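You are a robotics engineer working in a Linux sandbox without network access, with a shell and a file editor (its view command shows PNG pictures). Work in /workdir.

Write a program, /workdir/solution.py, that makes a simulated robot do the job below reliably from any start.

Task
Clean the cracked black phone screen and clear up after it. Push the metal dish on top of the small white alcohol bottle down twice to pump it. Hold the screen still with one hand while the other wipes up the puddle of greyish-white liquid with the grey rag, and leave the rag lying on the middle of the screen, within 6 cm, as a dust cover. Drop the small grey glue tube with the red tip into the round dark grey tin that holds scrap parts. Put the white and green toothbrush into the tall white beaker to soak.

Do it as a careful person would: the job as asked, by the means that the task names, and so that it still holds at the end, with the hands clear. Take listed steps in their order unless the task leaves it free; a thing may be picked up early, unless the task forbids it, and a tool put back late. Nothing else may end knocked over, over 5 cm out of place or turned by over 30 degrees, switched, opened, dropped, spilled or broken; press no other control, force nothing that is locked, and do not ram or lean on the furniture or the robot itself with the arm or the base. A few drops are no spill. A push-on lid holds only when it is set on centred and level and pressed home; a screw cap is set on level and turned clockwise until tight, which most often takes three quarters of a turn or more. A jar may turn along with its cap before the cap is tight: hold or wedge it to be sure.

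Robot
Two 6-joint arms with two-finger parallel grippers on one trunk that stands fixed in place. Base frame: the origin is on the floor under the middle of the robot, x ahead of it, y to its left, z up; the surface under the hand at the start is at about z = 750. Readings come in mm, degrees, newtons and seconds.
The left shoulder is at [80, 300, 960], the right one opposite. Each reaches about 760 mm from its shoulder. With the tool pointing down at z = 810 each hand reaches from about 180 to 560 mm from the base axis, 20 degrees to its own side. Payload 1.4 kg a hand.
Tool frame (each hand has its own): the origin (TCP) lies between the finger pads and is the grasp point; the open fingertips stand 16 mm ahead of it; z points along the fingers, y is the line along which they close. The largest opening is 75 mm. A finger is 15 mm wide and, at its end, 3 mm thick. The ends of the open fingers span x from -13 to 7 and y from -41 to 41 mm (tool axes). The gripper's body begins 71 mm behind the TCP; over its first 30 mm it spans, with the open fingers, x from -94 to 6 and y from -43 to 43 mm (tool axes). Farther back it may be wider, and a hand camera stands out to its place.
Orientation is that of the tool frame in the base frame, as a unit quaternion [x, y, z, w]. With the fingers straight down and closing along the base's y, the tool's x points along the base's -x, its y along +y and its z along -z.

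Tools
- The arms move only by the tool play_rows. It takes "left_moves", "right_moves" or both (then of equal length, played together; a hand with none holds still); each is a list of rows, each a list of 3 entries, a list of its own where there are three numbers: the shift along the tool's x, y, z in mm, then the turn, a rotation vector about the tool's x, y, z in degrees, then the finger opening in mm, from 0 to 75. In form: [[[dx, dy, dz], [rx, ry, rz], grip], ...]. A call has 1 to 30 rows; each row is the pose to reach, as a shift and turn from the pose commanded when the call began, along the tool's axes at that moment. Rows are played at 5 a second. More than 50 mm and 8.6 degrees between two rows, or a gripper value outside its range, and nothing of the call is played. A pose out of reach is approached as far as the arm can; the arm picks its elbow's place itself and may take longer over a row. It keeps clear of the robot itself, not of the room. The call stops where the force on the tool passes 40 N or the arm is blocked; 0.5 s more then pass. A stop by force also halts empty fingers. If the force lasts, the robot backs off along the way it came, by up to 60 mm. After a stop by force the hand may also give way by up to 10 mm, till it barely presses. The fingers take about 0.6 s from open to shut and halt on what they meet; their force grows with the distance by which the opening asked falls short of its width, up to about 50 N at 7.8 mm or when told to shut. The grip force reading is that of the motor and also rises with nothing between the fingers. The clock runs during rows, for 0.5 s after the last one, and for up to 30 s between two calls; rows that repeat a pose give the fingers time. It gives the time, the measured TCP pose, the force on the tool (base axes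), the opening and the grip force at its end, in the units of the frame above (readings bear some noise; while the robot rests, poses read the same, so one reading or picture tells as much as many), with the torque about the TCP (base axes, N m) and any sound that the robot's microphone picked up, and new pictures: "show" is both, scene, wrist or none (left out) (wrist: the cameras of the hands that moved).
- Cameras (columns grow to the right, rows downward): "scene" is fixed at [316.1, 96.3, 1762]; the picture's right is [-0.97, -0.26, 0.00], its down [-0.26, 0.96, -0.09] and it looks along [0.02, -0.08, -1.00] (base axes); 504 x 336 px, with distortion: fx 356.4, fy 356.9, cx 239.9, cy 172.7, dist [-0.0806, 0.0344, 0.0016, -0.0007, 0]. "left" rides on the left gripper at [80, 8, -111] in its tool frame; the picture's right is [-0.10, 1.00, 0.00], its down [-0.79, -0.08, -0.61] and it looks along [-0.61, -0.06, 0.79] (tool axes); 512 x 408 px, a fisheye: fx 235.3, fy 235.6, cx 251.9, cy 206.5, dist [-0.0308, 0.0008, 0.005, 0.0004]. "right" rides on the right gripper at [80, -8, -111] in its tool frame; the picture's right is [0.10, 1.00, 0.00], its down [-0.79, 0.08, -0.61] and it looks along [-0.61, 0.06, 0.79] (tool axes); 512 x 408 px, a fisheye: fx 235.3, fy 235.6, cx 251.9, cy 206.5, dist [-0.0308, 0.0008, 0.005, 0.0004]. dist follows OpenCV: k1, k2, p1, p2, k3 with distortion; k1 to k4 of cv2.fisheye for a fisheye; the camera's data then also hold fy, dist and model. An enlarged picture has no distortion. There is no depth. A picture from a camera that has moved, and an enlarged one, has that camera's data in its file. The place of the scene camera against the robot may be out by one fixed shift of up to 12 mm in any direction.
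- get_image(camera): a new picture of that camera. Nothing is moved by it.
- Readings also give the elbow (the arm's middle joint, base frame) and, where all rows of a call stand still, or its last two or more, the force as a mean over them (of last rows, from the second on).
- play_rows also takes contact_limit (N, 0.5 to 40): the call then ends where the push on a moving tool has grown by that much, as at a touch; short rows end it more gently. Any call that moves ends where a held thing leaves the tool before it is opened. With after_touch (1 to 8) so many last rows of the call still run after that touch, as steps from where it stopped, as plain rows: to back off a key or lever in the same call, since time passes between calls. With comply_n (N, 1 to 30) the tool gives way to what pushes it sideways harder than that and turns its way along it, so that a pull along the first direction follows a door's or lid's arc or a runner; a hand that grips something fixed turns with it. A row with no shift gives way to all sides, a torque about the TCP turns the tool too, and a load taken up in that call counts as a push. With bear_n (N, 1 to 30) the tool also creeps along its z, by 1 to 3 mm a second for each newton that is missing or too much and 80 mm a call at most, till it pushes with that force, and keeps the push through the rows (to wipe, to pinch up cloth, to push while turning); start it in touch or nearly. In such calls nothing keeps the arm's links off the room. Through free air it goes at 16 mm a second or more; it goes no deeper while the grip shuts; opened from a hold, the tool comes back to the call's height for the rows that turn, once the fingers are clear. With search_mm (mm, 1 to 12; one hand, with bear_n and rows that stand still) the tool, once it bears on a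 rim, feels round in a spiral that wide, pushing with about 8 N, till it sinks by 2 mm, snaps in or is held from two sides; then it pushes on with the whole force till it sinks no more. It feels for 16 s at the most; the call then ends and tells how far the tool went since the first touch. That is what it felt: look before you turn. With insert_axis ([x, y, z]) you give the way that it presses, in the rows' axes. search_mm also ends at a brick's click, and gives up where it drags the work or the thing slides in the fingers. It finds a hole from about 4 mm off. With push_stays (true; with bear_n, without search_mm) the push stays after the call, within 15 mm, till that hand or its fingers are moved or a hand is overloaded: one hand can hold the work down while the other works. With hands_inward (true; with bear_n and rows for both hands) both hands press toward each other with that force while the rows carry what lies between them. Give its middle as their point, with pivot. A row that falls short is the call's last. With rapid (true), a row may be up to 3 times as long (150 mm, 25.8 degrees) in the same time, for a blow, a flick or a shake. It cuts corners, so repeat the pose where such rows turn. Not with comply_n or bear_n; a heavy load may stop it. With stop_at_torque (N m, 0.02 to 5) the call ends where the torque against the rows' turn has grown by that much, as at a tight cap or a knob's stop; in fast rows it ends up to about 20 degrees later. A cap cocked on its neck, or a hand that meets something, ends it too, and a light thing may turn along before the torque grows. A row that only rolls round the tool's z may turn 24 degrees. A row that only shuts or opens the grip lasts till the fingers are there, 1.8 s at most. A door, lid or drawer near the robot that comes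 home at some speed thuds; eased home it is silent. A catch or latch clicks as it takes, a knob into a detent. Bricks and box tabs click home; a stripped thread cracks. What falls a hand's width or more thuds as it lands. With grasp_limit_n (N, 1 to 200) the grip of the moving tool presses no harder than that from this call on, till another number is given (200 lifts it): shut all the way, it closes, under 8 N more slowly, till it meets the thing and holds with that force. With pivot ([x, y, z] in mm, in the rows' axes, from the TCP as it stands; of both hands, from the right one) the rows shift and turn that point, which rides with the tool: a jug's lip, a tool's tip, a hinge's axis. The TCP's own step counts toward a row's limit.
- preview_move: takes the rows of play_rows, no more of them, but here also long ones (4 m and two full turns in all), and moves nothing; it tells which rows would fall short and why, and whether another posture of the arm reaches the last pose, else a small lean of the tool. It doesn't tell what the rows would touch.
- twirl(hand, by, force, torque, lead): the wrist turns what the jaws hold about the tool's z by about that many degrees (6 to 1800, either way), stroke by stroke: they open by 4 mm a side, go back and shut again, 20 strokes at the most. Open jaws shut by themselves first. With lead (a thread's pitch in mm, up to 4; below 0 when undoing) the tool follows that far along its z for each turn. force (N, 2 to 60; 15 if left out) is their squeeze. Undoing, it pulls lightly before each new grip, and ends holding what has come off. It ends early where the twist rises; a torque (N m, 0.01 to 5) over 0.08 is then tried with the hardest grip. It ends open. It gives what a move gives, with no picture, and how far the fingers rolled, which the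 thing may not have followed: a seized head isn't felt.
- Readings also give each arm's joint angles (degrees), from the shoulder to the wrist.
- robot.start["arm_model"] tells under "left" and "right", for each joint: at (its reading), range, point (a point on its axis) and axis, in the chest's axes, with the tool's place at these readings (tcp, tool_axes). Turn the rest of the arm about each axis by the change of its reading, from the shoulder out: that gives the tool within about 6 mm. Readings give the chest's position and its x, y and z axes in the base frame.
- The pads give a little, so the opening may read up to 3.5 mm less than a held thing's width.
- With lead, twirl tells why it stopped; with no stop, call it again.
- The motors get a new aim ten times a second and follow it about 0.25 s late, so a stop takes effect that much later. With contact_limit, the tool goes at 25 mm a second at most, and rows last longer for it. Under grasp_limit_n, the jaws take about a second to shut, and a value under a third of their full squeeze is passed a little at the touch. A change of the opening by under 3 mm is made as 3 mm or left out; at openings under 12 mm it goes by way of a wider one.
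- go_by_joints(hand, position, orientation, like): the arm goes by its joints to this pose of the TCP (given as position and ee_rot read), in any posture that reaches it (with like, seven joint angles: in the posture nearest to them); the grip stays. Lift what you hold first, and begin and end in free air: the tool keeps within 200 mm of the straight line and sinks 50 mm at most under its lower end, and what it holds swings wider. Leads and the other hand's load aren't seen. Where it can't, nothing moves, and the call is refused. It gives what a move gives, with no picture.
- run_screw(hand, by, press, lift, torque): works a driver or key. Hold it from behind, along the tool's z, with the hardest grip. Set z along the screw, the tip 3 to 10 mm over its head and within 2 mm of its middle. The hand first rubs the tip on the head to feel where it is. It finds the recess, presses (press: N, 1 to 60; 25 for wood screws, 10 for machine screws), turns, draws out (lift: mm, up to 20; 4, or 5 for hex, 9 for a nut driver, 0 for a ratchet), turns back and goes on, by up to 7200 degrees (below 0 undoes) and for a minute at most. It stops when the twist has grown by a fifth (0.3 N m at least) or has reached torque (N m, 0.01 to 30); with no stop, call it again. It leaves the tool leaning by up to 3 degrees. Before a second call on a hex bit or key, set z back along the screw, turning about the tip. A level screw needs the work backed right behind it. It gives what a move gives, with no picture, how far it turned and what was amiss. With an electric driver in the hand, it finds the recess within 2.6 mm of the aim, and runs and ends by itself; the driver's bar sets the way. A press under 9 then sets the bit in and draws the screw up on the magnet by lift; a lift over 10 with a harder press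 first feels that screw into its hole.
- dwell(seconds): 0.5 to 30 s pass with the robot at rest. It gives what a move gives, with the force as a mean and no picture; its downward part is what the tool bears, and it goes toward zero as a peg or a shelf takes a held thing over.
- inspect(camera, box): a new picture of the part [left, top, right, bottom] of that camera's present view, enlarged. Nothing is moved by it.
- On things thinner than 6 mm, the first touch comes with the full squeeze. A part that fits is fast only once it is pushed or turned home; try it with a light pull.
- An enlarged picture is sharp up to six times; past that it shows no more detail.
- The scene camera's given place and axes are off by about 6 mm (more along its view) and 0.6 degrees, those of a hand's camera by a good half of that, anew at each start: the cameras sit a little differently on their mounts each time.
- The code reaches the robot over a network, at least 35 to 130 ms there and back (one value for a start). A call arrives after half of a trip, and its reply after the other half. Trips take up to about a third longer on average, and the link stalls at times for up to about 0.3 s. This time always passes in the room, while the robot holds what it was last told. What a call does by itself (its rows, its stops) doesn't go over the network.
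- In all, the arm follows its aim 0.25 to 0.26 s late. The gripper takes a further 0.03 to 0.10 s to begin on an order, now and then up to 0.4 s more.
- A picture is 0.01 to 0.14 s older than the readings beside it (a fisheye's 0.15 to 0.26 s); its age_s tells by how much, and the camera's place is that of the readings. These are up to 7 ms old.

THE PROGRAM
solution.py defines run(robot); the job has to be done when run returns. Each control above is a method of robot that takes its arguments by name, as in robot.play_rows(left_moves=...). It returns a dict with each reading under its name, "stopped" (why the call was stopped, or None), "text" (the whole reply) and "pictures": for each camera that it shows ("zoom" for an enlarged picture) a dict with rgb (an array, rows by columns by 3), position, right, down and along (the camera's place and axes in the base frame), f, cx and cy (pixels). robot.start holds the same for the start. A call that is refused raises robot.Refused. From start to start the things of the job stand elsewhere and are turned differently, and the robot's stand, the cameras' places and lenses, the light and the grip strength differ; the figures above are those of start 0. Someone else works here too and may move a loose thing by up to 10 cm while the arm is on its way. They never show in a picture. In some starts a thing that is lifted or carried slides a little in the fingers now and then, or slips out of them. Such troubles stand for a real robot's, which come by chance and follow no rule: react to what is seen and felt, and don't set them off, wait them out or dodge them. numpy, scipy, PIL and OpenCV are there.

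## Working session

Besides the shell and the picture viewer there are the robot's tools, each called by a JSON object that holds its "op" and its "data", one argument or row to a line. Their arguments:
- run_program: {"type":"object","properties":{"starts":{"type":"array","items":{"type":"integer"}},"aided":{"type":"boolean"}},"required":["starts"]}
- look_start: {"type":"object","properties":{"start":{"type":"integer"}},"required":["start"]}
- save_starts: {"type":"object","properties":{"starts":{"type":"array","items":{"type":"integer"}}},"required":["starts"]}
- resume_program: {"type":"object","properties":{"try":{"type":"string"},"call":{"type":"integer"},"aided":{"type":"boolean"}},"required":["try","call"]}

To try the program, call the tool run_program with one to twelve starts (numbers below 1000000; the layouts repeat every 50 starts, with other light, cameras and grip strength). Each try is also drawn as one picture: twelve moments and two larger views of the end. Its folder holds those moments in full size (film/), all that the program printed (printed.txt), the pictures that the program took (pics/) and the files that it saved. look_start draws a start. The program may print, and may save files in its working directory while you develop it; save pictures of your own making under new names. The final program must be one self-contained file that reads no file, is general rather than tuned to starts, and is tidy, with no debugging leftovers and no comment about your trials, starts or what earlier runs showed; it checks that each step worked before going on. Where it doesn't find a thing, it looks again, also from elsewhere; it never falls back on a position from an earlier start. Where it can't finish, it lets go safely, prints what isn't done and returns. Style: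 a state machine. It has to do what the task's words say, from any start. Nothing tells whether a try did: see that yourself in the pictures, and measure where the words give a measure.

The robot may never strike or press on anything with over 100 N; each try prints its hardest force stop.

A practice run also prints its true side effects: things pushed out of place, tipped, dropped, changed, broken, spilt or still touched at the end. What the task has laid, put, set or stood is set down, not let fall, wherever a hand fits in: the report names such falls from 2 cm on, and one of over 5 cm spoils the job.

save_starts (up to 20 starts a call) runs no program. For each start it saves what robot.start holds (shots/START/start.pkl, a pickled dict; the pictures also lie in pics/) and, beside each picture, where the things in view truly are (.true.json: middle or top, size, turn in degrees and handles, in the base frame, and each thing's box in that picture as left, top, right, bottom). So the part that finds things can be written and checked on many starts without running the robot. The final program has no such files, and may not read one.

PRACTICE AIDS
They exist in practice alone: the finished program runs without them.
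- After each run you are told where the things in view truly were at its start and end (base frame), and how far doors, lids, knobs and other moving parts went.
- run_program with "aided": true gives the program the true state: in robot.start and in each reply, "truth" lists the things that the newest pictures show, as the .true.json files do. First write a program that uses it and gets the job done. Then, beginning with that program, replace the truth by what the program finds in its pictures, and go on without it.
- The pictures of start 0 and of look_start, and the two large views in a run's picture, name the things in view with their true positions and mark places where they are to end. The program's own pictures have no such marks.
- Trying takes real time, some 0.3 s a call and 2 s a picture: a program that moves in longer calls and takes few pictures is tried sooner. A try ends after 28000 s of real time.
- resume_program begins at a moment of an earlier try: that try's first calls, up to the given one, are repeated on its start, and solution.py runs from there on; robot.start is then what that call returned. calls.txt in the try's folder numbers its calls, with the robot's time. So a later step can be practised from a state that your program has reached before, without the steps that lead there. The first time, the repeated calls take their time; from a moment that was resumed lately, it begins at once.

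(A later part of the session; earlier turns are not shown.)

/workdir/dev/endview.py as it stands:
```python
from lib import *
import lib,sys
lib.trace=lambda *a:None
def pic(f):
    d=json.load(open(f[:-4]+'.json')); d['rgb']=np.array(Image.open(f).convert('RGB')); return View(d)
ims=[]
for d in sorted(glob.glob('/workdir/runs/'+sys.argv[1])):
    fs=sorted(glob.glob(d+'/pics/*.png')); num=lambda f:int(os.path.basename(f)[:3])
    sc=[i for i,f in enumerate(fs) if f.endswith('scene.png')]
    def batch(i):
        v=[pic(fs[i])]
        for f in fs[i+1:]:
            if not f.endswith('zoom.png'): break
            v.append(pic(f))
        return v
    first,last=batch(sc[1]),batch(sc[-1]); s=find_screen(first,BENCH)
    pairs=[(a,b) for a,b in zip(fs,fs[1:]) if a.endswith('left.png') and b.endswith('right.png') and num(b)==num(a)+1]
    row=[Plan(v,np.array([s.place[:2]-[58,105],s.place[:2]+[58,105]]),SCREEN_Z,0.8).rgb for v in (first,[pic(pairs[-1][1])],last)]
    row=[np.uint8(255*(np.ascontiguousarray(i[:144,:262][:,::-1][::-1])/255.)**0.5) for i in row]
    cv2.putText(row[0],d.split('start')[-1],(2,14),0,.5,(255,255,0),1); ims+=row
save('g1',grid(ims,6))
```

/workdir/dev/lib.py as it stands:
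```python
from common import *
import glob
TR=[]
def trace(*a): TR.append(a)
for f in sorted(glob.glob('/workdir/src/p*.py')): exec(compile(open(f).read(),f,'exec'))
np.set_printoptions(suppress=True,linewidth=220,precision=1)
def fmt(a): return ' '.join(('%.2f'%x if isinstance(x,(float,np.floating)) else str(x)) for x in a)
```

{"op": "run_program", "data": {
  "starts": [101,105,108,113,116,127,137,192,194,196]
}}

```text
start 101: the program ran to its end; ended at 456 s after 239 calls; force stops 0; side effects: none; picture: runs/037_start101/film.png
truly, at the start (base frame, mm): alcohol dish middle [675.0, 125.0, 843.0], slid to -0.0 (shut 0.0, open 7.0); grey cleaning rag middle [333.0, -99.0, 767.0], its own corners [[302.0, -85.0, 762.0], [317.0, -73.0, 756.0], [308.0, -84.0, 756.0], [310.0, -99.0, 755.0]], 30% lying open; cracked phone screen middle [347.0, 13.0, 754.0], turned -93.0 degrees; small glue tube middle [413.0, 218.0, 754.0], turned -18.0 degrees; scrap tin middle [400.0, 285.0, 768.0], turned -90.0 degrees; cleaning brush middle [458.0, -124.0, 761.0], turned 45.0 degrees; waste water beaker middle [565.0, 120.0, 811.0], turned -90.0 degrees; heat switch middle [350.0, -375.0, 811.0], turned to -9.0 degrees (shut -9.0, open 9.0); dead camera module middle [400.0, 302.0, 757.0], turned -90.0 degrees; dead camera module middle [408.0, 285.0, 757.0], turned -70.0 degrees; vacuum switch middle [350.0, -405.0, 811.0], turned to -9.0 degrees (shut -9.0, open 9.0); dead camera module middle [400.0, 268.0, 757.0], turned -50.0 degrees; flux syringe middle [430.0, -217.0, 759.0], turned 26.0 degrees; cross precision screwdriver middle [437.0, -190.0, 759.0], turned 26.0 degrees; flux brush middle [452.0, -194.0, 756.0], turned 26.0 degrees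; tweezer leaf middle [389.0, -179.0, 757.0], turned to -0.0 degrees (shut 0.0, open 3.0)
truly, at the end (base frame, mm): alcohol dish middle [680.0, 122.0, 843.0], slid to -0.0 (shut 0.0, open 7.0); grey cleaning rag middle [358.0, 13.0, 764.0], its own corners [[311.0, 28.0, 760.0], [319.0, 20.0, 763.0], [380.0, 46.0, 769.0], [374.0, 46.0, 761.0]], 48% lying open; cracked phone screen middle [351.0, 14.0, 754.0], turned -93.0 degrees; small glue tube middle [403.0, 281.0, 761.0], turned -8.0 degrees; scrap tin middle [403.0, 284.0, 768.0], turned -90.0 degrees; cleaning brush middle [570.0, 122.0, 819.0], turned -143.0 degrees; waste water beaker middle [565.0, 120.0, 811.0], turned -90.0 degrees; heat switch middle [350.0, -375.0, 811.0], turned to -9.0 degrees (shut -9.0, open 9.0); vacuum switch middle [350.0, -405.0, 811.0], turned to -9.0 degrees (shut -9.0, open 9.0); microscope head middle [467.0, 570.0, 961.0], slid to 30.0 (shut 0.0, open 30.0); focus knob middle [522.0, 538.0, 962.0], turned to 269.8 degrees (shut 0.0, open 270.0); temperature dial middle [349.0, -525.0, 818.0], turned to -0.0 degrees (shut 0.0, open 270.0); dead camera module middle [404.0, 301.0, 757.0], turned -89.0 degrees; heated screen separator middle [412.0, -455.0, 790.0], turned -90.0 degrees; dead camera module middle [413.0, 288.0, 757.0], turned -63.0 degrees; dead camera module middle [403.0, 265.0, 757.0], turned -50.0 degrees
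truly, parts that move: alcohol dish slides from 0 (shut) to 7 (open) mm: -0 at the start, -0 to 7 on the way, -0 at the end; heat switch turns from -9 (shut) to 9 (open) degrees: -9 at the start, -9 to -9 on the way, -9 at the end; vacuum switch turns from -9 (shut) to 9 (open) degrees: -9 at the start, -9 to -9 on the way, -9 at the end; tweezer leaf turns from 0 (shut) to 3 (open) degrees: -0 at the start, -0 to -0 on the way, -0 at the end; microscope head slides from 0 (shut) to 30 (open) mm: 30 at the start, 30 to 30 on the way, 30 at the end; focus knob turns from 0 (shut) to 270 (open) degrees: 269.8 at the start, 269.8 to 269.8 on the way, 269.8 at the end; temperature dial turns from 0 (shut) to 270 (open) degrees: -0 at the start, -0 to -0 on the way, -0 at the end; flip phone lid turns from 0 (shut) to 160 (open) degrees: -0 at the start, -0 to -0 on the way, -0 at the end
The job is done.

start 105: the program ran to its end; ended at 473 s after 239 calls; force stops 0; side effects: none; picture: runs/037_start105/film.png
truly, at the start (base frame, mm): alcohol dish middle [625.0, 125.0, 843.0], slid to -0.0 (shut 0.0, open 7.0); grey cleaning rag middle [283.0, -99.0, 767.0], its own corners [[252.0, -85.0, 762.0], [267.0, -73.0, 756.0], [258.0, -84.0, 756.0], [260.0, -99.0, 755.0]], 30% lying open; cracked phone screen middle [297.0, 13.0, 754.0], turned -93.0 degrees; small glue tube middle [275.0, 238.0, 754.0], turned -64.0 degrees; scrap tin middle [350.0, 285.0, 768.0], turned -90.0 degrees; cleaning brush middle [408.0, -124.0, 761.0], turned 45.0 degrees; waste water beaker middle [515.0, 120.0, 811.0], turned -90.0 degrees; dead camera module middle [358.0, 285.0, 757.0], turned -70.0 degrees; dead camera module middle [350.0, 302.0, 757.0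], turned -90.0 degrees; heat switch middle [300.0, -375.0, 811.0], turned to -9.0 degrees (shut -9.0, open 9.0); dead camera module middle [350.0, 268.0, 757.0], turned -50.0 degrees; flux syringe middle [380.0, -217.0, 759.0], turned 26.0 degrees; star precision screwdriver middle [500.0, -295.0, 755.0], turned -6.0 degrees; flip phone lid middle [496.0, 282.0, 764.0], turned to -0.0 degrees (shut 0.0, open 160.0); double wipe sachet middle [438.0, 231.0, 751.0], turned -74.0 degrees; vacuum switch middle [300.0, -405.0, 811.0], turned to -9.0 degrees (shut -9.0, open 9.0)
truly, at the end (base frame, mm): alcohol dish middle [627.0, 124.0, 843.0], slid to -0.0 (shut 0.0, open 7.0); grey cleaning rag middle [307.0, 15.0, 764.0], its own corners [[259.0, 31.0, 757.0], [269.0, 25.0, 763.0], [334.0, 45.0, 770.0], [317.0, 40.0, 761.0]], 50% lying open; cracked phone screen middle [304.0, 15.0, 754.0], turned -93.0 degrees; small glue tube middle [347.0, 284.0, 761.0], turned -9.0 degrees; scrap tin middle [352.0, 289.0, 768.0], turned -88.0 degrees; cleaning brush middle [519.0, 124.0, 819.0], turned -142.0 degrees; waste water beaker middle [515.0, 120.0, 811.0], turned -90.0 degrees; heat switch middle [300.0, -375.0, 811.0], turned to -9.0 degrees (shut -9.0, open 9.0); vacuum switch middle [300.0, -405.0, 811.0], turned to -9.0 degrees (shut -9.0, open 9.0); microscope head middle [417.0, 570.0, 961.0], slid to 30.0 (shut 0.0, open 30.0); focus knob middle [472.0, 538.0, 962.0], turned to 269.8 degrees (shut 0.0, open 270.0); dead camera module middle [351.0, 306.0, 757.0], turned -88.0 degrees; heated screen separator middle [362.0, -455.0, 790.0], turned -90.0 degrees; dead camera module middle [360.0, 289.0, 757.0], turned -68.0 degrees; dead camera module middle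 [352.0, 272.0, 757.0], turned -49.0 degrees; temperature dial middle [299.0, -525.0, 818.0], turned to -0.0 degrees (shut 0.0, open 270.0)
truly, parts that move: alcohol dish slides from 0 (shut) to 7 (open) mm: -0 at the start, -0 to 7 on the way, -0 at the end; heat switch turns from -9 (shut) to 9 (open) degrees: -9 at the start, -9 to -9 on the way, -9 at the end; flip phone lid turns from 0 (shut) to 160 (open) degrees: -0 at the start, -0 to -0 on the way, -0 at the end; vacuum switch turns from -9 (shut) to 9 (open) degrees: -9 at the start, -9 to -9 on the way, -9 at the end; tweezer leaf turns from 0 (shut) to 3 (open) degrees: -0 at the start, -0 to -0 on the way, -0 at the end; microscope head slides from 0 (shut) to 30 (open) mm: 30 at the start, 30 to 30 on the way, 30 at the end; focus knob turns from 0 (shut) to 270 (open) degrees: 269.8 at the start, 269.8 to 269.8 on the way, 269.8 at the end; temperature dial turns from 0 (shut) to 270 (open) degrees: -0 at the start, -0 to -0 on the way, -0 at the end
The job is done.

start 108: the program ran to its end; ended at 463 s after 235 calls; force stops 0; side effects: none; picture: runs/037_start108/film.png
truly, at the start (base frame, mm): alcohol dish middle [625.0, 75.0, 843.0], slid to -0.0 (shut 0.0, open 7.0); grey cleaning rag middle [283.0, -149.0, 767.0], its own corners [[252.0, -135.0, 762.0], [267.0, -123.0, 756.0], [258.0, -134.0, 756.0], [260.0, -149.0, 755.0]], 30% lying open; cracked phone screen middle [297.0, -37.0, 754.0], turned -93.0 degrees; small glue tube middle [346.0, 158.0, 754.0], turned -49.0 degrees; scrap tin middle [350.0, 235.0, 768.0], turned -90.0 degrees; cleaning brush middle [408.0, -174.0, 761.0], turned 45.0 degrees; waste water beaker middle [515.0, 70.0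, 811.0], turned -90.0 degrees; flux syringe middle [380.0, -267.0, 759.0], turned 26.0 degrees; cross precision screwdriver middle [387.0, -240.0, 759.0], turned 26.0 degrees; flux brush middle [402.0, -244.0, 756.0], turned 26.0 degrees; dead camera module middle [350.0, 252.0, 757.0], turned -90.0 degrees; dead camera module middle [358.0, 235.0, 757.0], turned -70.0 degrees; steel probe middle [398.0, -224.0, 755.0], turned 18.0 degrees; tweezer leaf middle [339.0, -229.0, 757.0], turned to -0.0 degrees (shut 0.0, open 3.0); nylon pry stick middle [402.0, -210.0, 754.0], turned 26.0 degrees; dead camera module middle [350.0, 218.0, 757.0], turned -50.0 degrees
truly, at the end (base frame, mm): alcohol dish middle [632.0, 71.0, 843.0], slid to -0.0 (shut 0.0, open 7.0); grey cleaning rag middle [301.0, -46.0, 773.0], its own corners [[271.0, -32.0, 779.0], [293.0, -21.0, 772.0], [282.0, -25.0, 766.0], [285.0, -26.0, 757.0]], 27% lying open; cracked phone screen middle [301.0, -39.0, 754.0], turned -94.0 degrees; small glue tube middle [345.0, 237.0, 763.0], turned -3.0 degrees; scrap tin middle [350.0, 235.0, 768.0], turned -90.0 degrees; cleaning brush middle [521.0, 72.0, 819.0], turned -138.0 degrees; waste water beaker middle [515.0, 70.0, 811.0], turned -90.0 degrees; microscope head middle [417.0, 520.0, 961.0], slid to 30.0 (shut 0.0, open 30.0); focus knob middle [472.0, 488.0, 962.0], turned to 269.8 degrees (shut 0.0, open 270.0); heat switch middle [300.0, -425.0, 811.0], turned to -9.0 degrees (shut -9.0, open 9.0); vacuum switch middle [300.0, -455.0, 811.0], turned to -9.0 degrees (shut -9.0, open 9.0); dead camera module middle [350.0, 252.0, 757.0], turned -90.0 degrees; flux syringe middle [380.0, -267.0, 759.0], turned 26.0 degrees; cross precision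 screwdriver middle [387.0, -240.0, 759.0], turned 26.0 degrees; dead camera module middle [358.0, 235.0, 757.0], turned -70.0 degrees; tweezer leaf middle [339.0, -229.0, 757.0], turned to -0.0 degrees (shut 0.0, open 3.0)
truly, parts that move: alcohol dish slides from 0 (shut) to 7 (open) mm: -0 at the start, -0 to 7 on the way, -0 at the end; tweezer leaf turns from 0 (shut) to 3 (open) degrees: -0 at the start, -0 to -0 on the way, -0 at the end; microscope head slides from 0 (shut) to 30 (open) mm: 30 at the start, 30 to 30 on the way, 30 at the end; focus knob turns from 0 (shut) to 270 (open) degrees: 269.8 at the start, 269.8 to 269.8 on the way, 269.8 at the end; heat switch turns from -9 (shut) to 9 (open) degrees: -9 at the start, -9 to -9 on the way, -9 at the end; vacuum switch turns from -9 (shut) to 9 (open) degrees: -9 at the start, -9 to -9 on the way, -9 at the end; flip phone lid turns from 0 (shut) to 160 (open) degrees: -0 at the start, -0 to -0 on the way, -0 at the end
The job is done.

start 113: the program ran to its end; ended at 472 s after 228 calls; force stops 0; side effects: none; picture: runs/037_start113/film.png
truly, at the start (base frame, mm): alcohol dish middle [725.0, 75.0, 843.0], slid to -0.0 (shut 0.0, open 7.0); grey cleaning rag middle [383.0, -149.0, 767.0], its own corners [[352.0, -135.0, 762.0], [367.0, -123.0, 756.0], [358.0, -134.0, 756.0], [360.0, -149.0, 755.0]], 30% lying open; cracked phone screen middle [397.0, -37.0, 754.0], turned -93.0 degrees; small glue tube middle [381.0, 225.0, 754.0], turned -114.0 degrees; scrap tin middle [450.0, 235.0, 768.0], turned -90.0 degrees; cleaning brush middle [508.0, -174.0, 761.0], turned 45.0 degrees; waste water beaker middle [615.0, 70.0, 811.0], turned -90.0 degrees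; heat switch middle [400.0, -425.0, 811.0], turned to -9.0 degrees (shut -9.0, open 9.0); dead camera module middle [450.0, 252.0, 757.0], turned -90.0 degrees; tweezer leaf middle [439.0, -229.0, 757.0], turned to -0.0 degrees (shut 0.0, open 3.0); flux syringe middle [480.0, -267.0, 759.0], turned 26.0 degrees; cross precision screwdriver middle [487.0, -240.0, 759.0], turned 26.0 degrees; dead camera module middle [458.0, 235.0, 757.0], turned -70.0 degrees; black tweezers middle [437.0, -232.0, 754.0], turned -132.0 degrees; dead camera module middle [450.0, 218.0, 757.0], turned -50.0 degrees; flux brush middle [502.0, -244.0, 756.0], turned 26.0 degrees
truly, at the end (base frame, mm): alcohol dish middle [725.0, 75.0, 843.0], slid to -0.0 (shut 0.0, open 7.0); grey cleaning rag middle [395.0, -58.0, 764.0], its own corners [[361.0, -97.0, 759.0], [359.0, -77.0, 761.0], [390.0, -10.0, 757.0], [384.0, -23.0, 758.0]], 54% lying open; cracked phone screen middle [404.0, -40.0, 754.0], turned -94.0 degrees; small glue tube middle [445.0, 233.0, 758.0], turned -41.0 degrees; scrap tin middle [450.0, 235.0, 768.0], turned -90.0 degrees; cleaning brush middle [619.0, 74.0, 819.0], turned -144.0 degrees; waste water beaker middle [615.0, 70.0, 811.0], turned -90.0 degrees; heat switch middle [400.0, -425.0, 811.0], turned to -9.0 degrees (shut -9.0, open 9.0); vacuum switch middle [400.0, -455.0, 811.0], turned to -9.0 degrees (shut -9.0, open 9.0); microscope head middle [517.0, 520.0, 961.0], slid to 30.0 (shut 0.0, open 30.0); focus knob middle [572.0, 488.0, 962.0], turned to 269.8 degrees (shut 0.0, open 270.0); tweezer leaf middle [440.0, -229.0, 757.0], turned to -0.0 degrees (shut 0.0, open 3.0); dead camera module middle [450.0, 252.0, 757.0], turned -90.0 degrees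; temperature dial middle [399.0, -575.0, 818.0], turned to -0.0 degrees (shut 0.0, open 270.0); cross precision screwdriver middle [487.0, -240.0, 759.0], turned 26.0 degrees; flux syringe middle [480.0, -267.0, 759.0], turned 26.0 degrees
truly, parts that move: alcohol dish slides from 0 (shut) to 7 (open) mm: -0 at the start, -0 to 7 on the way, -0 at the end; heat switch turns from -9 (shut) to 9 (open) degrees: -9 at the start, -9 to -9 on the way, -9 at the end; tweezer leaf turns from 0 (shut) to 3 (open) degrees: -0 at the start, -0 to -0 on the way, -0 at the end; vacuum switch turns from -9 (shut) to 9 (open) degrees: -9 at the start, -9 to -9 on the way, -9 at the end; microscope head slides from 0 (shut) to 30 (open) mm: 30 at the start, 30 to 30 on the way, 30 at the end; focus knob turns from 0 (shut) to 270 (open) degrees: 269.8 at the start, 269.8 to 269.8 on the way, 269.8 at the end; temperature dial turns from 0 (shut) to 270 (open) degrees: -0 at the start, -0 to -0 on the way, -0 at the end; flip phone lid turns from 0 (shut) to 160 (open) degrees: -0 at the start, -0 to -0 on the way, -0 at the end
The job is done.

start 116: the program ran to its end; ended at 446 s after 221 calls; force stops 0; side effects: none; picture: runs/037_start116/film.png
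truly, at the start (base frame, mm): alcohol dish middle [625.0, 125.0, 843.0], slid to -0.0 (shut 0.0, open 7.0); grey cleaning rag middle [283.0, -99.0, 767.0], its own corners [[252.0, -85.0, 762.0], [267.0, -73.0, 756.0], [258.0, -84.0, 756.0], [260.0, -99.0, 755.0]], 30% lying open; cracked phone screen middle [297.0, 13.0, 754.0], turned -93.0 degrees; small glue tube middle [330.0, 216.0, 754.0], turned -164.0 degrees; scrap tin middle [350.0, 285.0, 768.0], turned -90.0 degrees; cleaning brush middle [408.0, -124.0, 761.0], turned 45.0 degrees; waste water beaker middle [515.0, 120.0, 811.0], turned -90.0 degrees; dead camera module middle [358.0, 285.0, 757.0], turned -70.0 degrees; dead camera module middle [350.0, 302.0, 757.0], turned -90.0 degrees; dead camera module middle [350.0, 268.0, 757.0], turned -50.0 degrees; heat switch middle [300.0, -375.0, 811.0], turned to -9.0 degrees (shut -9.0, open 9.0); flux syringe middle [380.0, -217.0, 759.0], turned 26.0 degrees; star precision screwdriver middle [500.0, -295.0, 755.0], turned -6.0 degrees; double wipe sachet middle [438.0, 231.0, 751.0], turned -74.0 degrees; flip phone lid middle [496.0, 282.0, 764.0], turned to -0.0 degrees (shut 0.0, open 160.0); flat precision screwdriver middle [505.0, -322.0, 755.0], turned 3.0 degrees
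truly, at the end (base frame, mm): alcohol dish middle [628.0, 123.0, 843.0], slid to -0.0 (shut 0.0, open 7.0); grey cleaning rag middle [310.0, 11.0, 768.0], its own corners [[349.0, -5.0, 757.0], [345.0, -6.0, 773.0], [272.0, -9.0, 773.0], [278.0, -11.0, 761.0]], 42% lying open; cracked phone screen middle [301.0, 13.0, 754.0], turned -93.0 degrees; small glue tube middle [351.0, 292.0, 762.0], turned -155.0 degrees; scrap tin middle [350.0, 285.0, 768.0], turned -90.0 degrees; cleaning brush middle [519.0, 123.0, 819.0], turned -141.0 degrees; waste water beaker middle [515.0, 120.0, 811.0], turned -90.0 degrees; heat switch middle [300.0, -375.0, 811.0], turned to -9.0 degrees (shut -9.0, open 9.0); microscope head middle [417.0, 570.0, 961.0], slid to 30.0 (shut 0.0, open 30.0); focus knob middle [472.0, 538.0, 962.0], turned to 269.8 degrees (shut 0.0, open 270.0); vacuum switch middle [300.0, -405.0, 811.0], turned to -9.0 degrees (shut -9.0, open 9.0); dead camera module middle [350.0, 302.0, 757.0], turned -90.0 degrees; heated screen separator middle [362.0, -455.0, 790.0], turned -90.0 degrees; dead camera module middle [358.0, 285.0, 757.0], turned -70.0 degrees; dead camera module middle [350.0, 268.0, 757.0], turned -50.0 degrees; temperature dial middle [299.0, -525.0, 818.0], turned to -0.0 degrees (shut 0.0, open 270.0)
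truly, parts that move: alcohol dish slides from 0 (shut) to 7 (open) mm: -0 at the start, -0 to 7 on the way, -0 at the end; heat switch turns from -9 (shut) to 9 (open) degrees: -9 at the start, -9 to -9 on the way, -9 at the end; flip phone lid turns from 0 (shut) to 160 (open) degrees: -0 at the start, -0 to -0 on the way, -0 at the end; vacuum switch turns from -9 (shut) to 9 (open) degrees: -9 at the start, -9 to -9 on the way, -9 at the end; tweezer leaf turns from 0 (shut) to 3 (open) degrees: -0 at the start, -0 to -0 on the way, -0 at the end; microscope head slides from 0 (shut) to 30 (open) mm: 30 at the start, 30 to 30 on the way, 30 at the end; focus knob turns from 0 (shut) to 270 (open) degrees: 269.8 at the start, 269.8 to 269.8 on the way, 269.8 at the end; temperature dial turns from 0 (shut) to 270 (open) degrees: -0 at the start, -0 to -0 on the way, -0 at the end
The job is done.

start 127: the program ran to its end; ended at 468 s after 236 calls; force stops 0; side effects: none; picture: runs/037_start127/film.png
truly, at the start (base frame, mm): alcohol dish middle [625.0, 125.0, 843.0], slid to -0.0 (shut 0.0, open 7.0); grey cleaning rag middle [283.0, -99.0, 767.0], its own corners [[252.0, -85.0, 762.0], [267.0, -73.0, 756.0], [258.0, -84.0, 756.0], [260.0, -99.0, 755.0]], 30% lying open; cracked phone screen middle [297.0, 13.0, 754.0], turned -93.0 degrees; small glue tube middle [280.0, 249.0, 754.0], turned -90.0 degrees; scrap tin middle [350.0, 285.0, 768.0], turned -90.0 degrees; cleaning brush middle [408.0, -124.0, 761.0], turned 45.0 degrees; waste water beaker middle [515.0, 120.0, 811.0], turned -90.0 degrees; dead camera module middle [358.0, 285.0, 757.0], turned -70.0 degrees; dead camera module middle [350.0, 302.0, 757.0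], turned -90.0 degrees; dead camera module middle [350.0, 268.0, 757.0], turned -50.0 degrees; heat switch middle [300.0, -375.0, 811.0], turned to -9.0 degrees (shut -9.0, open 9.0); flux syringe middle [380.0, -217.0, 759.0], turned 26.0 degrees; star precision screwdriver middle [500.0, -295.0, 755.0], turned -6.0 degrees; flip phone lid middle [496.0, 282.0, 764.0], turned to -0.0 degrees (shut 0.0, open 160.0); flat precision screwdriver middle [505.0, -322.0, 755.0], turned 3.0 degrees; double wipe sachet middle [438.0, 231.0, 751.0], turned -74.0 degrees
truly, at the end (base frame, mm): alcohol dish middle [626.0, 124.0, 843.0], slid to -0.0 (shut 0.0, open 7.0); grey cleaning rag middle [310.0, 6.0, 765.0], its own corners [[263.0, 24.0, 760.0], [272.0, 15.0, 763.0], [332.0, 37.0, 772.0], [330.0, 38.0, 758.0]], 48% lying open; cracked phone screen middle [298.0, 14.0, 754.0], turned -93.0 degrees; small glue tube middle [346.0, 280.0, 761.0], turned -3.0 degrees; scrap tin middle [350.0, 285.0, 768.0], turned -90.0 degrees; cleaning brush middle [519.0, 123.0, 819.0], turned -141.0 degrees; waste water beaker middle [515.0, 120.0, 811.0], turned -90.0 degrees; heat switch middle [300.0, -375.0, 811.0], turned to -9.0 degrees (shut -9.0, open 9.0); vacuum switch middle [300.0, -405.0, 811.0], turned to -9.0 degrees (shut -9.0, open 9.0); focus knob middle [472.0, 538.0, 962.0], turned to 269.8 degrees (shut 0.0, open 270.0); microscope head middle [417.0, 570.0, 961.0], slid to 30.0 (shut 0.0, open 30.0); heated screen separator middle [362.0, -455.0, 790.0], turned -90.0 degrees; dead camera module middle [350.0, 302.0, 757.0], turned -90.0 degrees; dead camera module middle [358.0, 286.0, 757.0], turned -70.0 degrees; temperature dial middle [299.0, -525.0,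 818.0], turned to -0.0 degrees (shut 0.0, open 270.0); dead camera module middle [350.0, 268.0, 757.0], turned -50.0 degrees
truly, parts that move: alcohol dish slides from 0 (shut) to 7 (open) mm: -0 at the start, -0 to 7 on the way, -0 at the end; heat switch turns from -9 (shut) to 9 (open) degrees: -9 at the start, -9 to -9 on the way, -9 at the end; flip phone lid turns from 0 (shut) to 160 (open) degrees: -0 at the start, -0 to -0 on the way, -0 at the end; vacuum switch turns from -9 (shut) to 9 (open) degrees: -9 at the start, -9 to -9 on the way, -9 at the end; microscope head slides from 0 (shut) to 30 (open) mm: 30 at the start, 30 to 30 on the way, 30 at the end; focus knob turns from 0 (shut) to 270 (open) degrees: 269.8 at the start, 269.8 to 269.8 on the way, 269.8 at the end; temperature dial turns from 0 (shut) to 270 (open) degrees: -0 at the start, -0 to -0 on the way, -0 at the end; tweezer leaf turns from 0 (shut) to 3 (open) degrees: -0 at the start, -0 to -0 on the way, -0 at the end
The job is done.

start 137: the program ran to its end; ended at 759 s after 427 calls; force stops 0; side effects: none; picture: runs/037_start137/film.png
truly, at the start (base frame, mm): alcohol dish middle [675.0, 25.0, 843.0], slid to -0.0 (shut 0.0, open 7.0); grey cleaning rag middle [333.0, -199.0, 767.0], its own corners [[302.0, -185.0, 762.0], [317.0, -173.0, 756.0], [308.0, -184.0, 756.0], [310.0, -199.0, 755.0]], 30% lying open; cracked phone screen middle [347.0, -87.0, 754.0], turned -93.0 degrees; small glue tube middle [326.0, 115.0, 754.0], turned 15.0 degrees; scrap tin middle [400.0, 185.0, 768.0], turned -90.0 degrees; cleaning brush middle [458.0, -224.0, 761.0], turned 45.0 degrees; waste water beaker middle [565.0, 20.0, 811.0], turned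 -90.0 degrees; cross precision screwdriver middle [437.0, -290.0, 759.0], turned 26.0 degrees; tweezer leaf middle [389.0, -279.0, 757.0], turned to -0.0 degrees (shut 0.0, open 3.0); flux syringe middle [430.0, -317.0, 759.0], turned 26.0 degrees; black tweezers middle [387.0, -282.0, 754.0], turned -132.0 degrees; flux brush middle [452.0, -294.0, 756.0], turned 26.0 degrees; steel probe middle [448.0, -274.0, 755.0], turned 18.0 degrees; nylon pry stick middle [452.0, -260.0, 754.0], turned 26.0 degrees; dead camera module middle [400.0, 202.0, 757.0], turned -90.0 degrees; dead camera module middle [408.0, 185.0, 757.0], turned -70.0 degrees
truly, at the end (base frame, mm): alcohol dish middle [675.0, 25.0, 843.0], slid to -0.0 (shut 0.0, open 7.0); grey cleaning rag middle [344.0, -109.0, 763.0], its own corners [[314.0, -149.0, 759.0], [314.0, -137.0, 762.0], [327.0, -65.0, 762.0], [327.0, -73.0, 757.0]], 52% lying open; cracked phone screen middle [347.0, -87.0, 754.0], turned -94.0 degrees; small glue tube middle [394.0, 183.0, 761.0], turned -20.0 degrees; scrap tin middle [400.0, 185.0, 768.0], turned -90.0 degrees; cleaning brush middle [568.0, 25.0, 819.0], turned -148.0 degrees; waste water beaker middle [565.0, 20.0, 811.0], turned -90.0 degrees; microscope head middle [467.0, 470.0, 961.0], slid to 30.0 (shut 0.0, open 30.0); focus knob middle [522.0, 438.0, 962.0], turned to 269.8 degrees (shut 0.0, open 270.0); heat switch middle [350.0, -475.0, 811.0], turned to -9.0 degrees (shut -9.0, open 9.0); vacuum switch middle [350.0, -505.0, 811.0], turned to -9.0 degrees (shut -9.0, open 9.0); tweezer leaf middle [389.0, -279.0, 757.0], turned to -0.0 degrees (shut 0.0, open 3.0); black tweezers middle [386.0, -282.0, 754.0], turned -131.0 degrees; cross precision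 screwdriver middle [437.0, -290.0, 759.0], turned 26.0 degrees; flux syringe middle [430.0, -317.0, 759.0], turned 26.0 degrees; flux brush middle [452.0, -294.0, 756.0], turned 26.0 degrees
truly, parts that move: alcohol dish slides from 0 (shut) to 7 (open) mm: -0 at the start, -0 to -0 on the way, -0 at the end; tweezer leaf turns from 0 (shut) to 3 (open) degrees: -0 at the start, -0 to -0 on the way, -0 at the end; heat switch turns from -9 (shut) to 9 (open) degrees: -9 at the start, -9 to -9 on the way, -9 at the end; microscope head slides from 0 (shut) to 30 (open) mm: 30 at the start, 30 to 30 on the way, 30 at the end; focus knob turns from 0 (shut) to 270 (open) degrees: 269.8 at the start, 269.8 to 269.8 on the way, 269.8 at the end; vacuum switch turns from -9 (shut) to 9 (open) degrees: -9 at the start, -9 to -9 on the way, -9 at the end; flip phone lid turns from 0 (shut) to 160 (open) degrees: -0 at the start, -0 to -0 on the way, -0 at the end
Not done: pump the alcohol bottle twice (the fingers did not press the dish home).

start 192: the program ran to its end; ended at 464 s after 240 calls; force stops 0; side effects: none; picture: runs/037_start192/film.png
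truly, at the start (base frame, mm): alcohol dish middle [625.0, 75.0, 843.0], slid to -0.0 (shut 0.0, open 7.0); grey cleaning rag middle [283.0, -149.0, 767.0], its own corners [[252.0, -135.0, 762.0], [267.0, -123.0, 756.0], [258.0, -134.0, 756.0], [260.0, -149.0, 755.0]], 30% lying open; cracked phone screen middle [297.0, -37.0, 754.0], turned -93.0 degrees; small glue tube middle [286.0, 132.0, 754.0], turned 179.0 degrees; scrap tin middle [350.0, 235.0, 768.0], turned -90.0 degrees; cleaning brush middle [408.0, -174.0, 761.0], turned 45.0 degrees; waste water beaker middle [515.0, 70.0, 811.0], turned -90.0 degrees; flux syringe middle [380.0, -267.0, 759.0], turned 26.0 degrees; cross precision screwdriver middle [387.0, -240.0, 759.0], turned 26.0 degrees; flux brush middle [402.0, -244.0, 756.0], turned 26.0 degrees; dead camera module middle [350.0, 252.0, 757.0], turned -90.0 degrees; dead camera module middle [358.0, 235.0, 757.0], turned -70.0 degrees; steel probe middle [398.0, -224.0, 755.0], turned 18.0 degrees; tweezer leaf middle [339.0, -229.0, 757.0], turned to -0.0 degrees (shut 0.0, open 3.0); nylon pry stick middle [402.0, -210.0, 754.0], turned 26.0 degrees; dead camera module middle [350.0, 218.0, 757.0], turned -50.0 degrees
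truly, at the end (base frame, mm): alcohol dish middle [632.0, 71.0, 843.0], slid to -0.0 (shut 0.0, open 7.0); grey cleaning rag middle [298.0, -38.0, 775.0], its own corners [[269.0, -22.0, 777.0], [290.0, -11.0, 775.0], [279.0, -16.0, 769.0], [283.0, -24.0, 757.0]], 27% lying open; cracked phone screen middle [300.0, -35.0, 754.0], turned -93.0 degrees; small glue tube middle [345.0, 229.0, 760.0], turned 160.0 degrees; scrap tin middle [350.0, 235.0, 768.0], turned -90.0 degrees; cleaning brush middle [519.0, 73.0, 819.0], turned -142.0 degrees; waste water beaker middle [515.0, 70.0, 811.0], turned -90.0 degrees; microscope head middle [417.0, 520.0, 961.0], slid to 30.0 (shut 0.0, open 30.0); focus knob middle [472.0, 488.0, 962.0], turned to 269.8 degrees (shut 0.0, open 270.0); heat switch middle [300.0, -425.0, 811.0], turned to -9.0 degrees (shut -9.0, open 9.0); vacuum switch middle [300.0, -455.0, 811.0], turned to -9.0 degrees (shut -9.0, open 9.0); dead camera module middle [350.0, 252.0, 757.0], turned -90.0 degrees; dead camera module middle [358.0, 235.0, 757.0], turned -70.0 degrees; flux syringe middle [380.0, -267.0, 759.0], turned 26.0 degrees; dead camera module middle [350.0, 216.0, 757.0], turned -51.0 degrees; cross precision screwdriver middle [387.0, -240.0, 759.0], turned 26.0 degrees
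truly, parts that move: alcohol dish slides from 0 (shut) to 7 (open) mm: -0 at the start, -0 to 7 on the way, -0 at the end; tweezer leaf turns from 0 (shut) to 3 (open) degrees: -0 at the start, -0 to -0 on the way, -0 at the end; microscope head slides from 0 (shut) to 30 (open) mm: 30 at the start, 30 to 30 on the way, 30 at the end; focus knob turns from 0 (shut) to 270 (open) degrees: 269.8 at the start, 269.8 to 269.8 on the way, 269.8 at the end; heat switch turns from -9 (shut) to 9 (open) degrees: -9 at the start, -9 to -9 on the way, -9 at the end; vacuum switch turns from -9 (shut) to 9 (open) degrees: -9 at the start, -9 to -9 on the way, -9 at the end; flip phone lid turns from 0 (shut) to 160 (open) degrees: -0 at the start, -0 to -0 on the way, -0 at the end
The job is done.

start 194: the program ran to its end; ended at 455 s after 247 calls; force stops 0; side effects: none; picture: runs/037_start194/film.png
truly, at the start (base frame, mm): alcohol dish middle [675.0, 25.0, 843.0], slid to -0.0 (shut 0.0, open 7.0); grey cleaning rag middle [333.0, -199.0, 767.0], its own corners [[302.0, -185.0, 762.0], [317.0, -173.0, 756.0], [308.0, -184.0, 756.0], [310.0, -199.0, 755.0]], 30% lying open; cracked phone screen middle [347.0, -87.0, 754.0], turned -93.0 degrees; small glue tube middle [386.0, 96.0, 754.0], turned 165.0 degrees; scrap tin middle [400.0, 185.0, 768.0], turned -90.0 degrees; cleaning brush middle [458.0, -224.0, 761.0], turned 45.0 degrees; waste water beaker middle [565.0, 20.0, 811.0], turned -90.0 degrees; cross precision screwdriver middle [437.0, -290.0, 759.0], turned 26.0 degrees; flux syringe middle [430.0, -317.0, 759.0], turned 26.0 degrees; tweezer leaf middle [389.0, -279.0, 757.0], turned to -0.0 degrees (shut 0.0,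 open 3.0); black tweezers middle [387.0, -282.0, 754.0], turned -132.0 degrees; flux brush middle [452.0, -294.0, 756.0], turned 26.0 degrees; steel probe middle [448.0, -274.0, 755.0], turned 18.0 degrees; nylon pry stick middle [452.0, -260.0, 754.0], turned 26.0 degrees; dead camera module middle [400.0, 202.0, 757.0], turned -90.0 degrees; dead camera module middle [408.0, 185.0, 757.0], turned -70.0 degrees
truly, at the end (base frame, mm): alcohol dish middle [675.0, 25.0, 843.0], slid to -0.0 (shut 0.0, open 7.0); grey cleaning rag middle [353.0, -97.0, 764.0], its own corners [[318.0, -64.0, 758.0], [318.0, -75.0, 763.0], [386.0, -76.0, 763.0], [389.0, -78.0, 758.0]], 50% lying open; cracked phone screen middle [349.0, -88.0, 754.0], turned -93.0 degrees; small glue tube middle [395.0, 180.0, 760.0], turned 161.0 degrees; scrap tin middle [400.0, 185.0, 768.0], turned -90.0 degrees; cleaning brush middle [568.0, 24.0, 819.0], turned -144.0 degrees; waste water beaker middle [565.0, 20.0, 811.0], turned -90.0 degrees; microscope head middle [467.0, 470.0, 961.0], slid to 30.0 (shut 0.0, open 30.0); focus knob middle [522.0, 438.0, 962.0], turned to 269.8 degrees (shut 0.0, open 270.0); heat switch middle [350.0, -475.0, 811.0], turned to -9.0 degrees (shut -9.0, open 9.0); vacuum switch middle [350.0, -505.0, 811.0], turned to -9.0 degrees (shut -9.0, open 9.0); tweezer leaf middle [389.0, -279.0, 757.0], turned to -0.0 degrees (shut 0.0, open 3.0); cross precision screwdriver middle [437.0, -290.0, 759.0], turned 26.0 degrees; flux syringe middle [430.0, -317.0, 759.0], turned 26.0 degrees; black tweezers middle [386.0, -282.0, 754.0], turned -131.0 degrees; dead camera module middle [400.0, 202.0, 757.0], turned -90.0 degrees
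truly, parts that move: alcohol dish slides from 0 (shut) to 7 (open) mm: -0 at the start, -0 to 7 on the way, -0 at the end; tweezer leaf turns from 0 (shut) to 3 (open) degrees: -0 at the start, -0 to -0 on the way, -0 at the end; heat switch turns from -9 (shut) to 9 (open) degrees: -9 at the start, -9 to -9 on the way, -9 at the end; microscope head slides from 0 (shut) to 30 (open) mm: 30 at the start, 30 to 30 on the way, 30 at the end; focus knob turns from 0 (shut) to 270 (open) degrees: 269.8 at the start, 269.8 to 269.8 on the way, 269.8 at the end; vacuum switch turns from -9 (shut) to 9 (open) degrees: -9 at the start, -9 to -9 on the way, -9 at the end; flip phone lid turns from 0 (shut) to 160 (open) degrees: -0 at the start, -0 to -0 on the way, -0 at the end
The job is done.

start 196: the program ran to its end; ended at 449 s after 223 calls; force stops 0; side effects: none; picture: runs/037_start196/film.png
truly, at the start (base frame, mm): alcohol dish middle [625.0, 75.0, 843.0], slid to -0.0 (shut 0.0, open 7.0); grey cleaning rag middle [283.0, -149.0, 767.0], its own corners [[252.0, -135.0, 762.0], [267.0, -123.0, 756.0], [258.0, -134.0, 756.0], [260.0, -149.0, 755.0]], 30% lying open; cracked phone screen middle [297.0, -37.0, 754.0], turned -93.0 degrees; small glue tube middle [325.0, 143.0, 754.0], turned -167.0 degrees; scrap tin middle [350.0, 235.0, 768.0], turned -90.0 degrees; cleaning brush middle [408.0, -174.0, 761.0], turned 45.0 degrees; waste water beaker middle [515.0, 70.0, 811.0], turned -90.0 degrees; flux syringe middle [380.0, -267.0, 759.0], turned 26.0 degrees; cross precision screwdriver middle [387.0, -240.0, 759.0], turned 26.0 degrees; flux brush middle [402.0, -244.0, 756.0], turned 26.0 degrees; dead camera module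 middle [350.0, 252.0, 757.0], turned -90.0 degrees; steel probe middle [398.0, -224.0, 755.0], turned 18.0 degrees; dead camera module middle [358.0, 235.0, 757.0], turned -70.0 degrees; tweezer leaf middle [339.0, -229.0, 757.0], turned to -0.0 degrees (shut 0.0, open 3.0); nylon pry stick middle [402.0, -210.0, 754.0], turned 26.0 degrees; black tweezers middle [337.0, -232.0, 754.0], turned -132.0 degrees
truly, at the end (base frame, mm): alcohol dish middle [637.0, 69.0, 843.0], slid to -0.0 (shut 0.0, open 7.0); grey cleaning rag middle [309.0, -44.0, 764.0], its own corners [[259.0, -34.0, 760.0], [270.0, -40.0, 762.0], [334.0, -12.0, 763.0], [322.0, -9.0, 761.0]], 50% lying open; cracked phone screen middle [298.0, -41.0, 754.0], turned -94.0 degrees; small glue tube middle [352.0, 229.0, 762.0], turned 161.0 degrees; scrap tin middle [350.0, 235.0, 768.0], turned -90.0 degrees; cleaning brush middle [519.0, 73.0, 819.0], turned -143.0 degrees; waste water beaker middle [515.0, 70.0, 811.0], turned -90.0 degrees; microscope head middle [417.0, 520.0, 961.0], slid to 30.0 (shut 0.0, open 30.0); focus knob middle [472.0, 488.0, 962.0], turned to 269.8 degrees (shut 0.0, open 270.0); heat switch middle [300.0, -425.0, 811.0], turned to -9.0 degrees (shut -9.0, open 9.0); vacuum switch middle [300.0, -455.0, 811.0], turned to -9.0 degrees (shut -9.0, open 9.0); dead camera module middle [350.0, 252.0, 757.0], turned -90.0 degrees; dead camera module middle [358.0, 235.0, 757.0], turned -70.0 degrees; flux syringe middle [380.0, -267.0, 759.0], turned 26.0 degrees; cross precision screwdriver middle [387.0, -240.0, 759.0], turned 26.0 degrees; dead camera module middle [350.0, 218.0, 757.0], turned -50.0 degrees
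truly, parts that move: alcohol dish slides from 0 (shut) to 7 (open) mm: -0 at the start, -0 to 7 on the way, -0 at the end; tweezer leaf turns from 0 (shut) to 3 (open) degrees: -0 at the start, -0 to -0 on the way, -0 at the end; microscope head slides from 0 (shut) to 30 (open) mm: 30 at the start, 30 to 30 on the way, 30 at the end; focus knob turns from 0 (shut) to 270 (open) degrees: 269.8 at the start, 269.8 to 269.8 on the way, 269.8 at the end; heat switch turns from -9 (shut) to 9 (open) degrees: -9 at the start, -9 to -9 on the way, -9 at the end; vacuum switch turns from -9 (shut) to 9 (open) degrees: -9 at the start, -9 to -9 on the way, -9 at the end; flip phone lid turns from 0 (shut) to 160 (open) degrees: -0 at the start, -0 to -0 on the way, -0 at the end
The job is done.
```

```bash
cd /workdir; diff solution.py final_v4.py && echo same; wc -l solution.py; ls runs | tail -12; cat runs/037_start137/printed.txt | head -60; ls runs/037_start137/pics | head -40
```

```text
same
1620 solution.py
036_start144
036_start146
037_start101
037_start105
037_start108
037_start113
037_start116
037_start127
037_start137
037_start192
037_start194
037_start196
Not done: pump the alcohol bottle twice (the fingers did not press the dish home).
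000_left.json
000_left.png
000_right.json
000_right.png
000_scene.json
000_scene.png
004_scene.json
004_scene.png
005_zoom.json
005_zoom.png
006_zoom.json
006_zoom.png
007_zoom.json
007_zoom.png
008_zoom.json
008_zoom.png
009_zoom.json
009_zoom.png
010_zoom.json
010_zoom.png
011_zoom.json
011_zoom.png
012_zoom.json
012_zoom.png
016_left.json
016_left.png
020_scene.json
020_scene.png
021_zoom.json
021_zoom.png
022_zoom.json
022_zoom.png
023_zoom.json
023_zoom.png
024_zoom.json
024_zoom.png
025_zoom.json
025_zoom.png
026_zoom.json
026_zoom.png
```

```bash
cd /workdir/dev; timeout 200 python3 endview.py '037_*'; ls -la /workdir/view/g1.png
```

```text
-rw-r--r-- 1 agent agent 1423440 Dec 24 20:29 /workdir/view/g1.png
```

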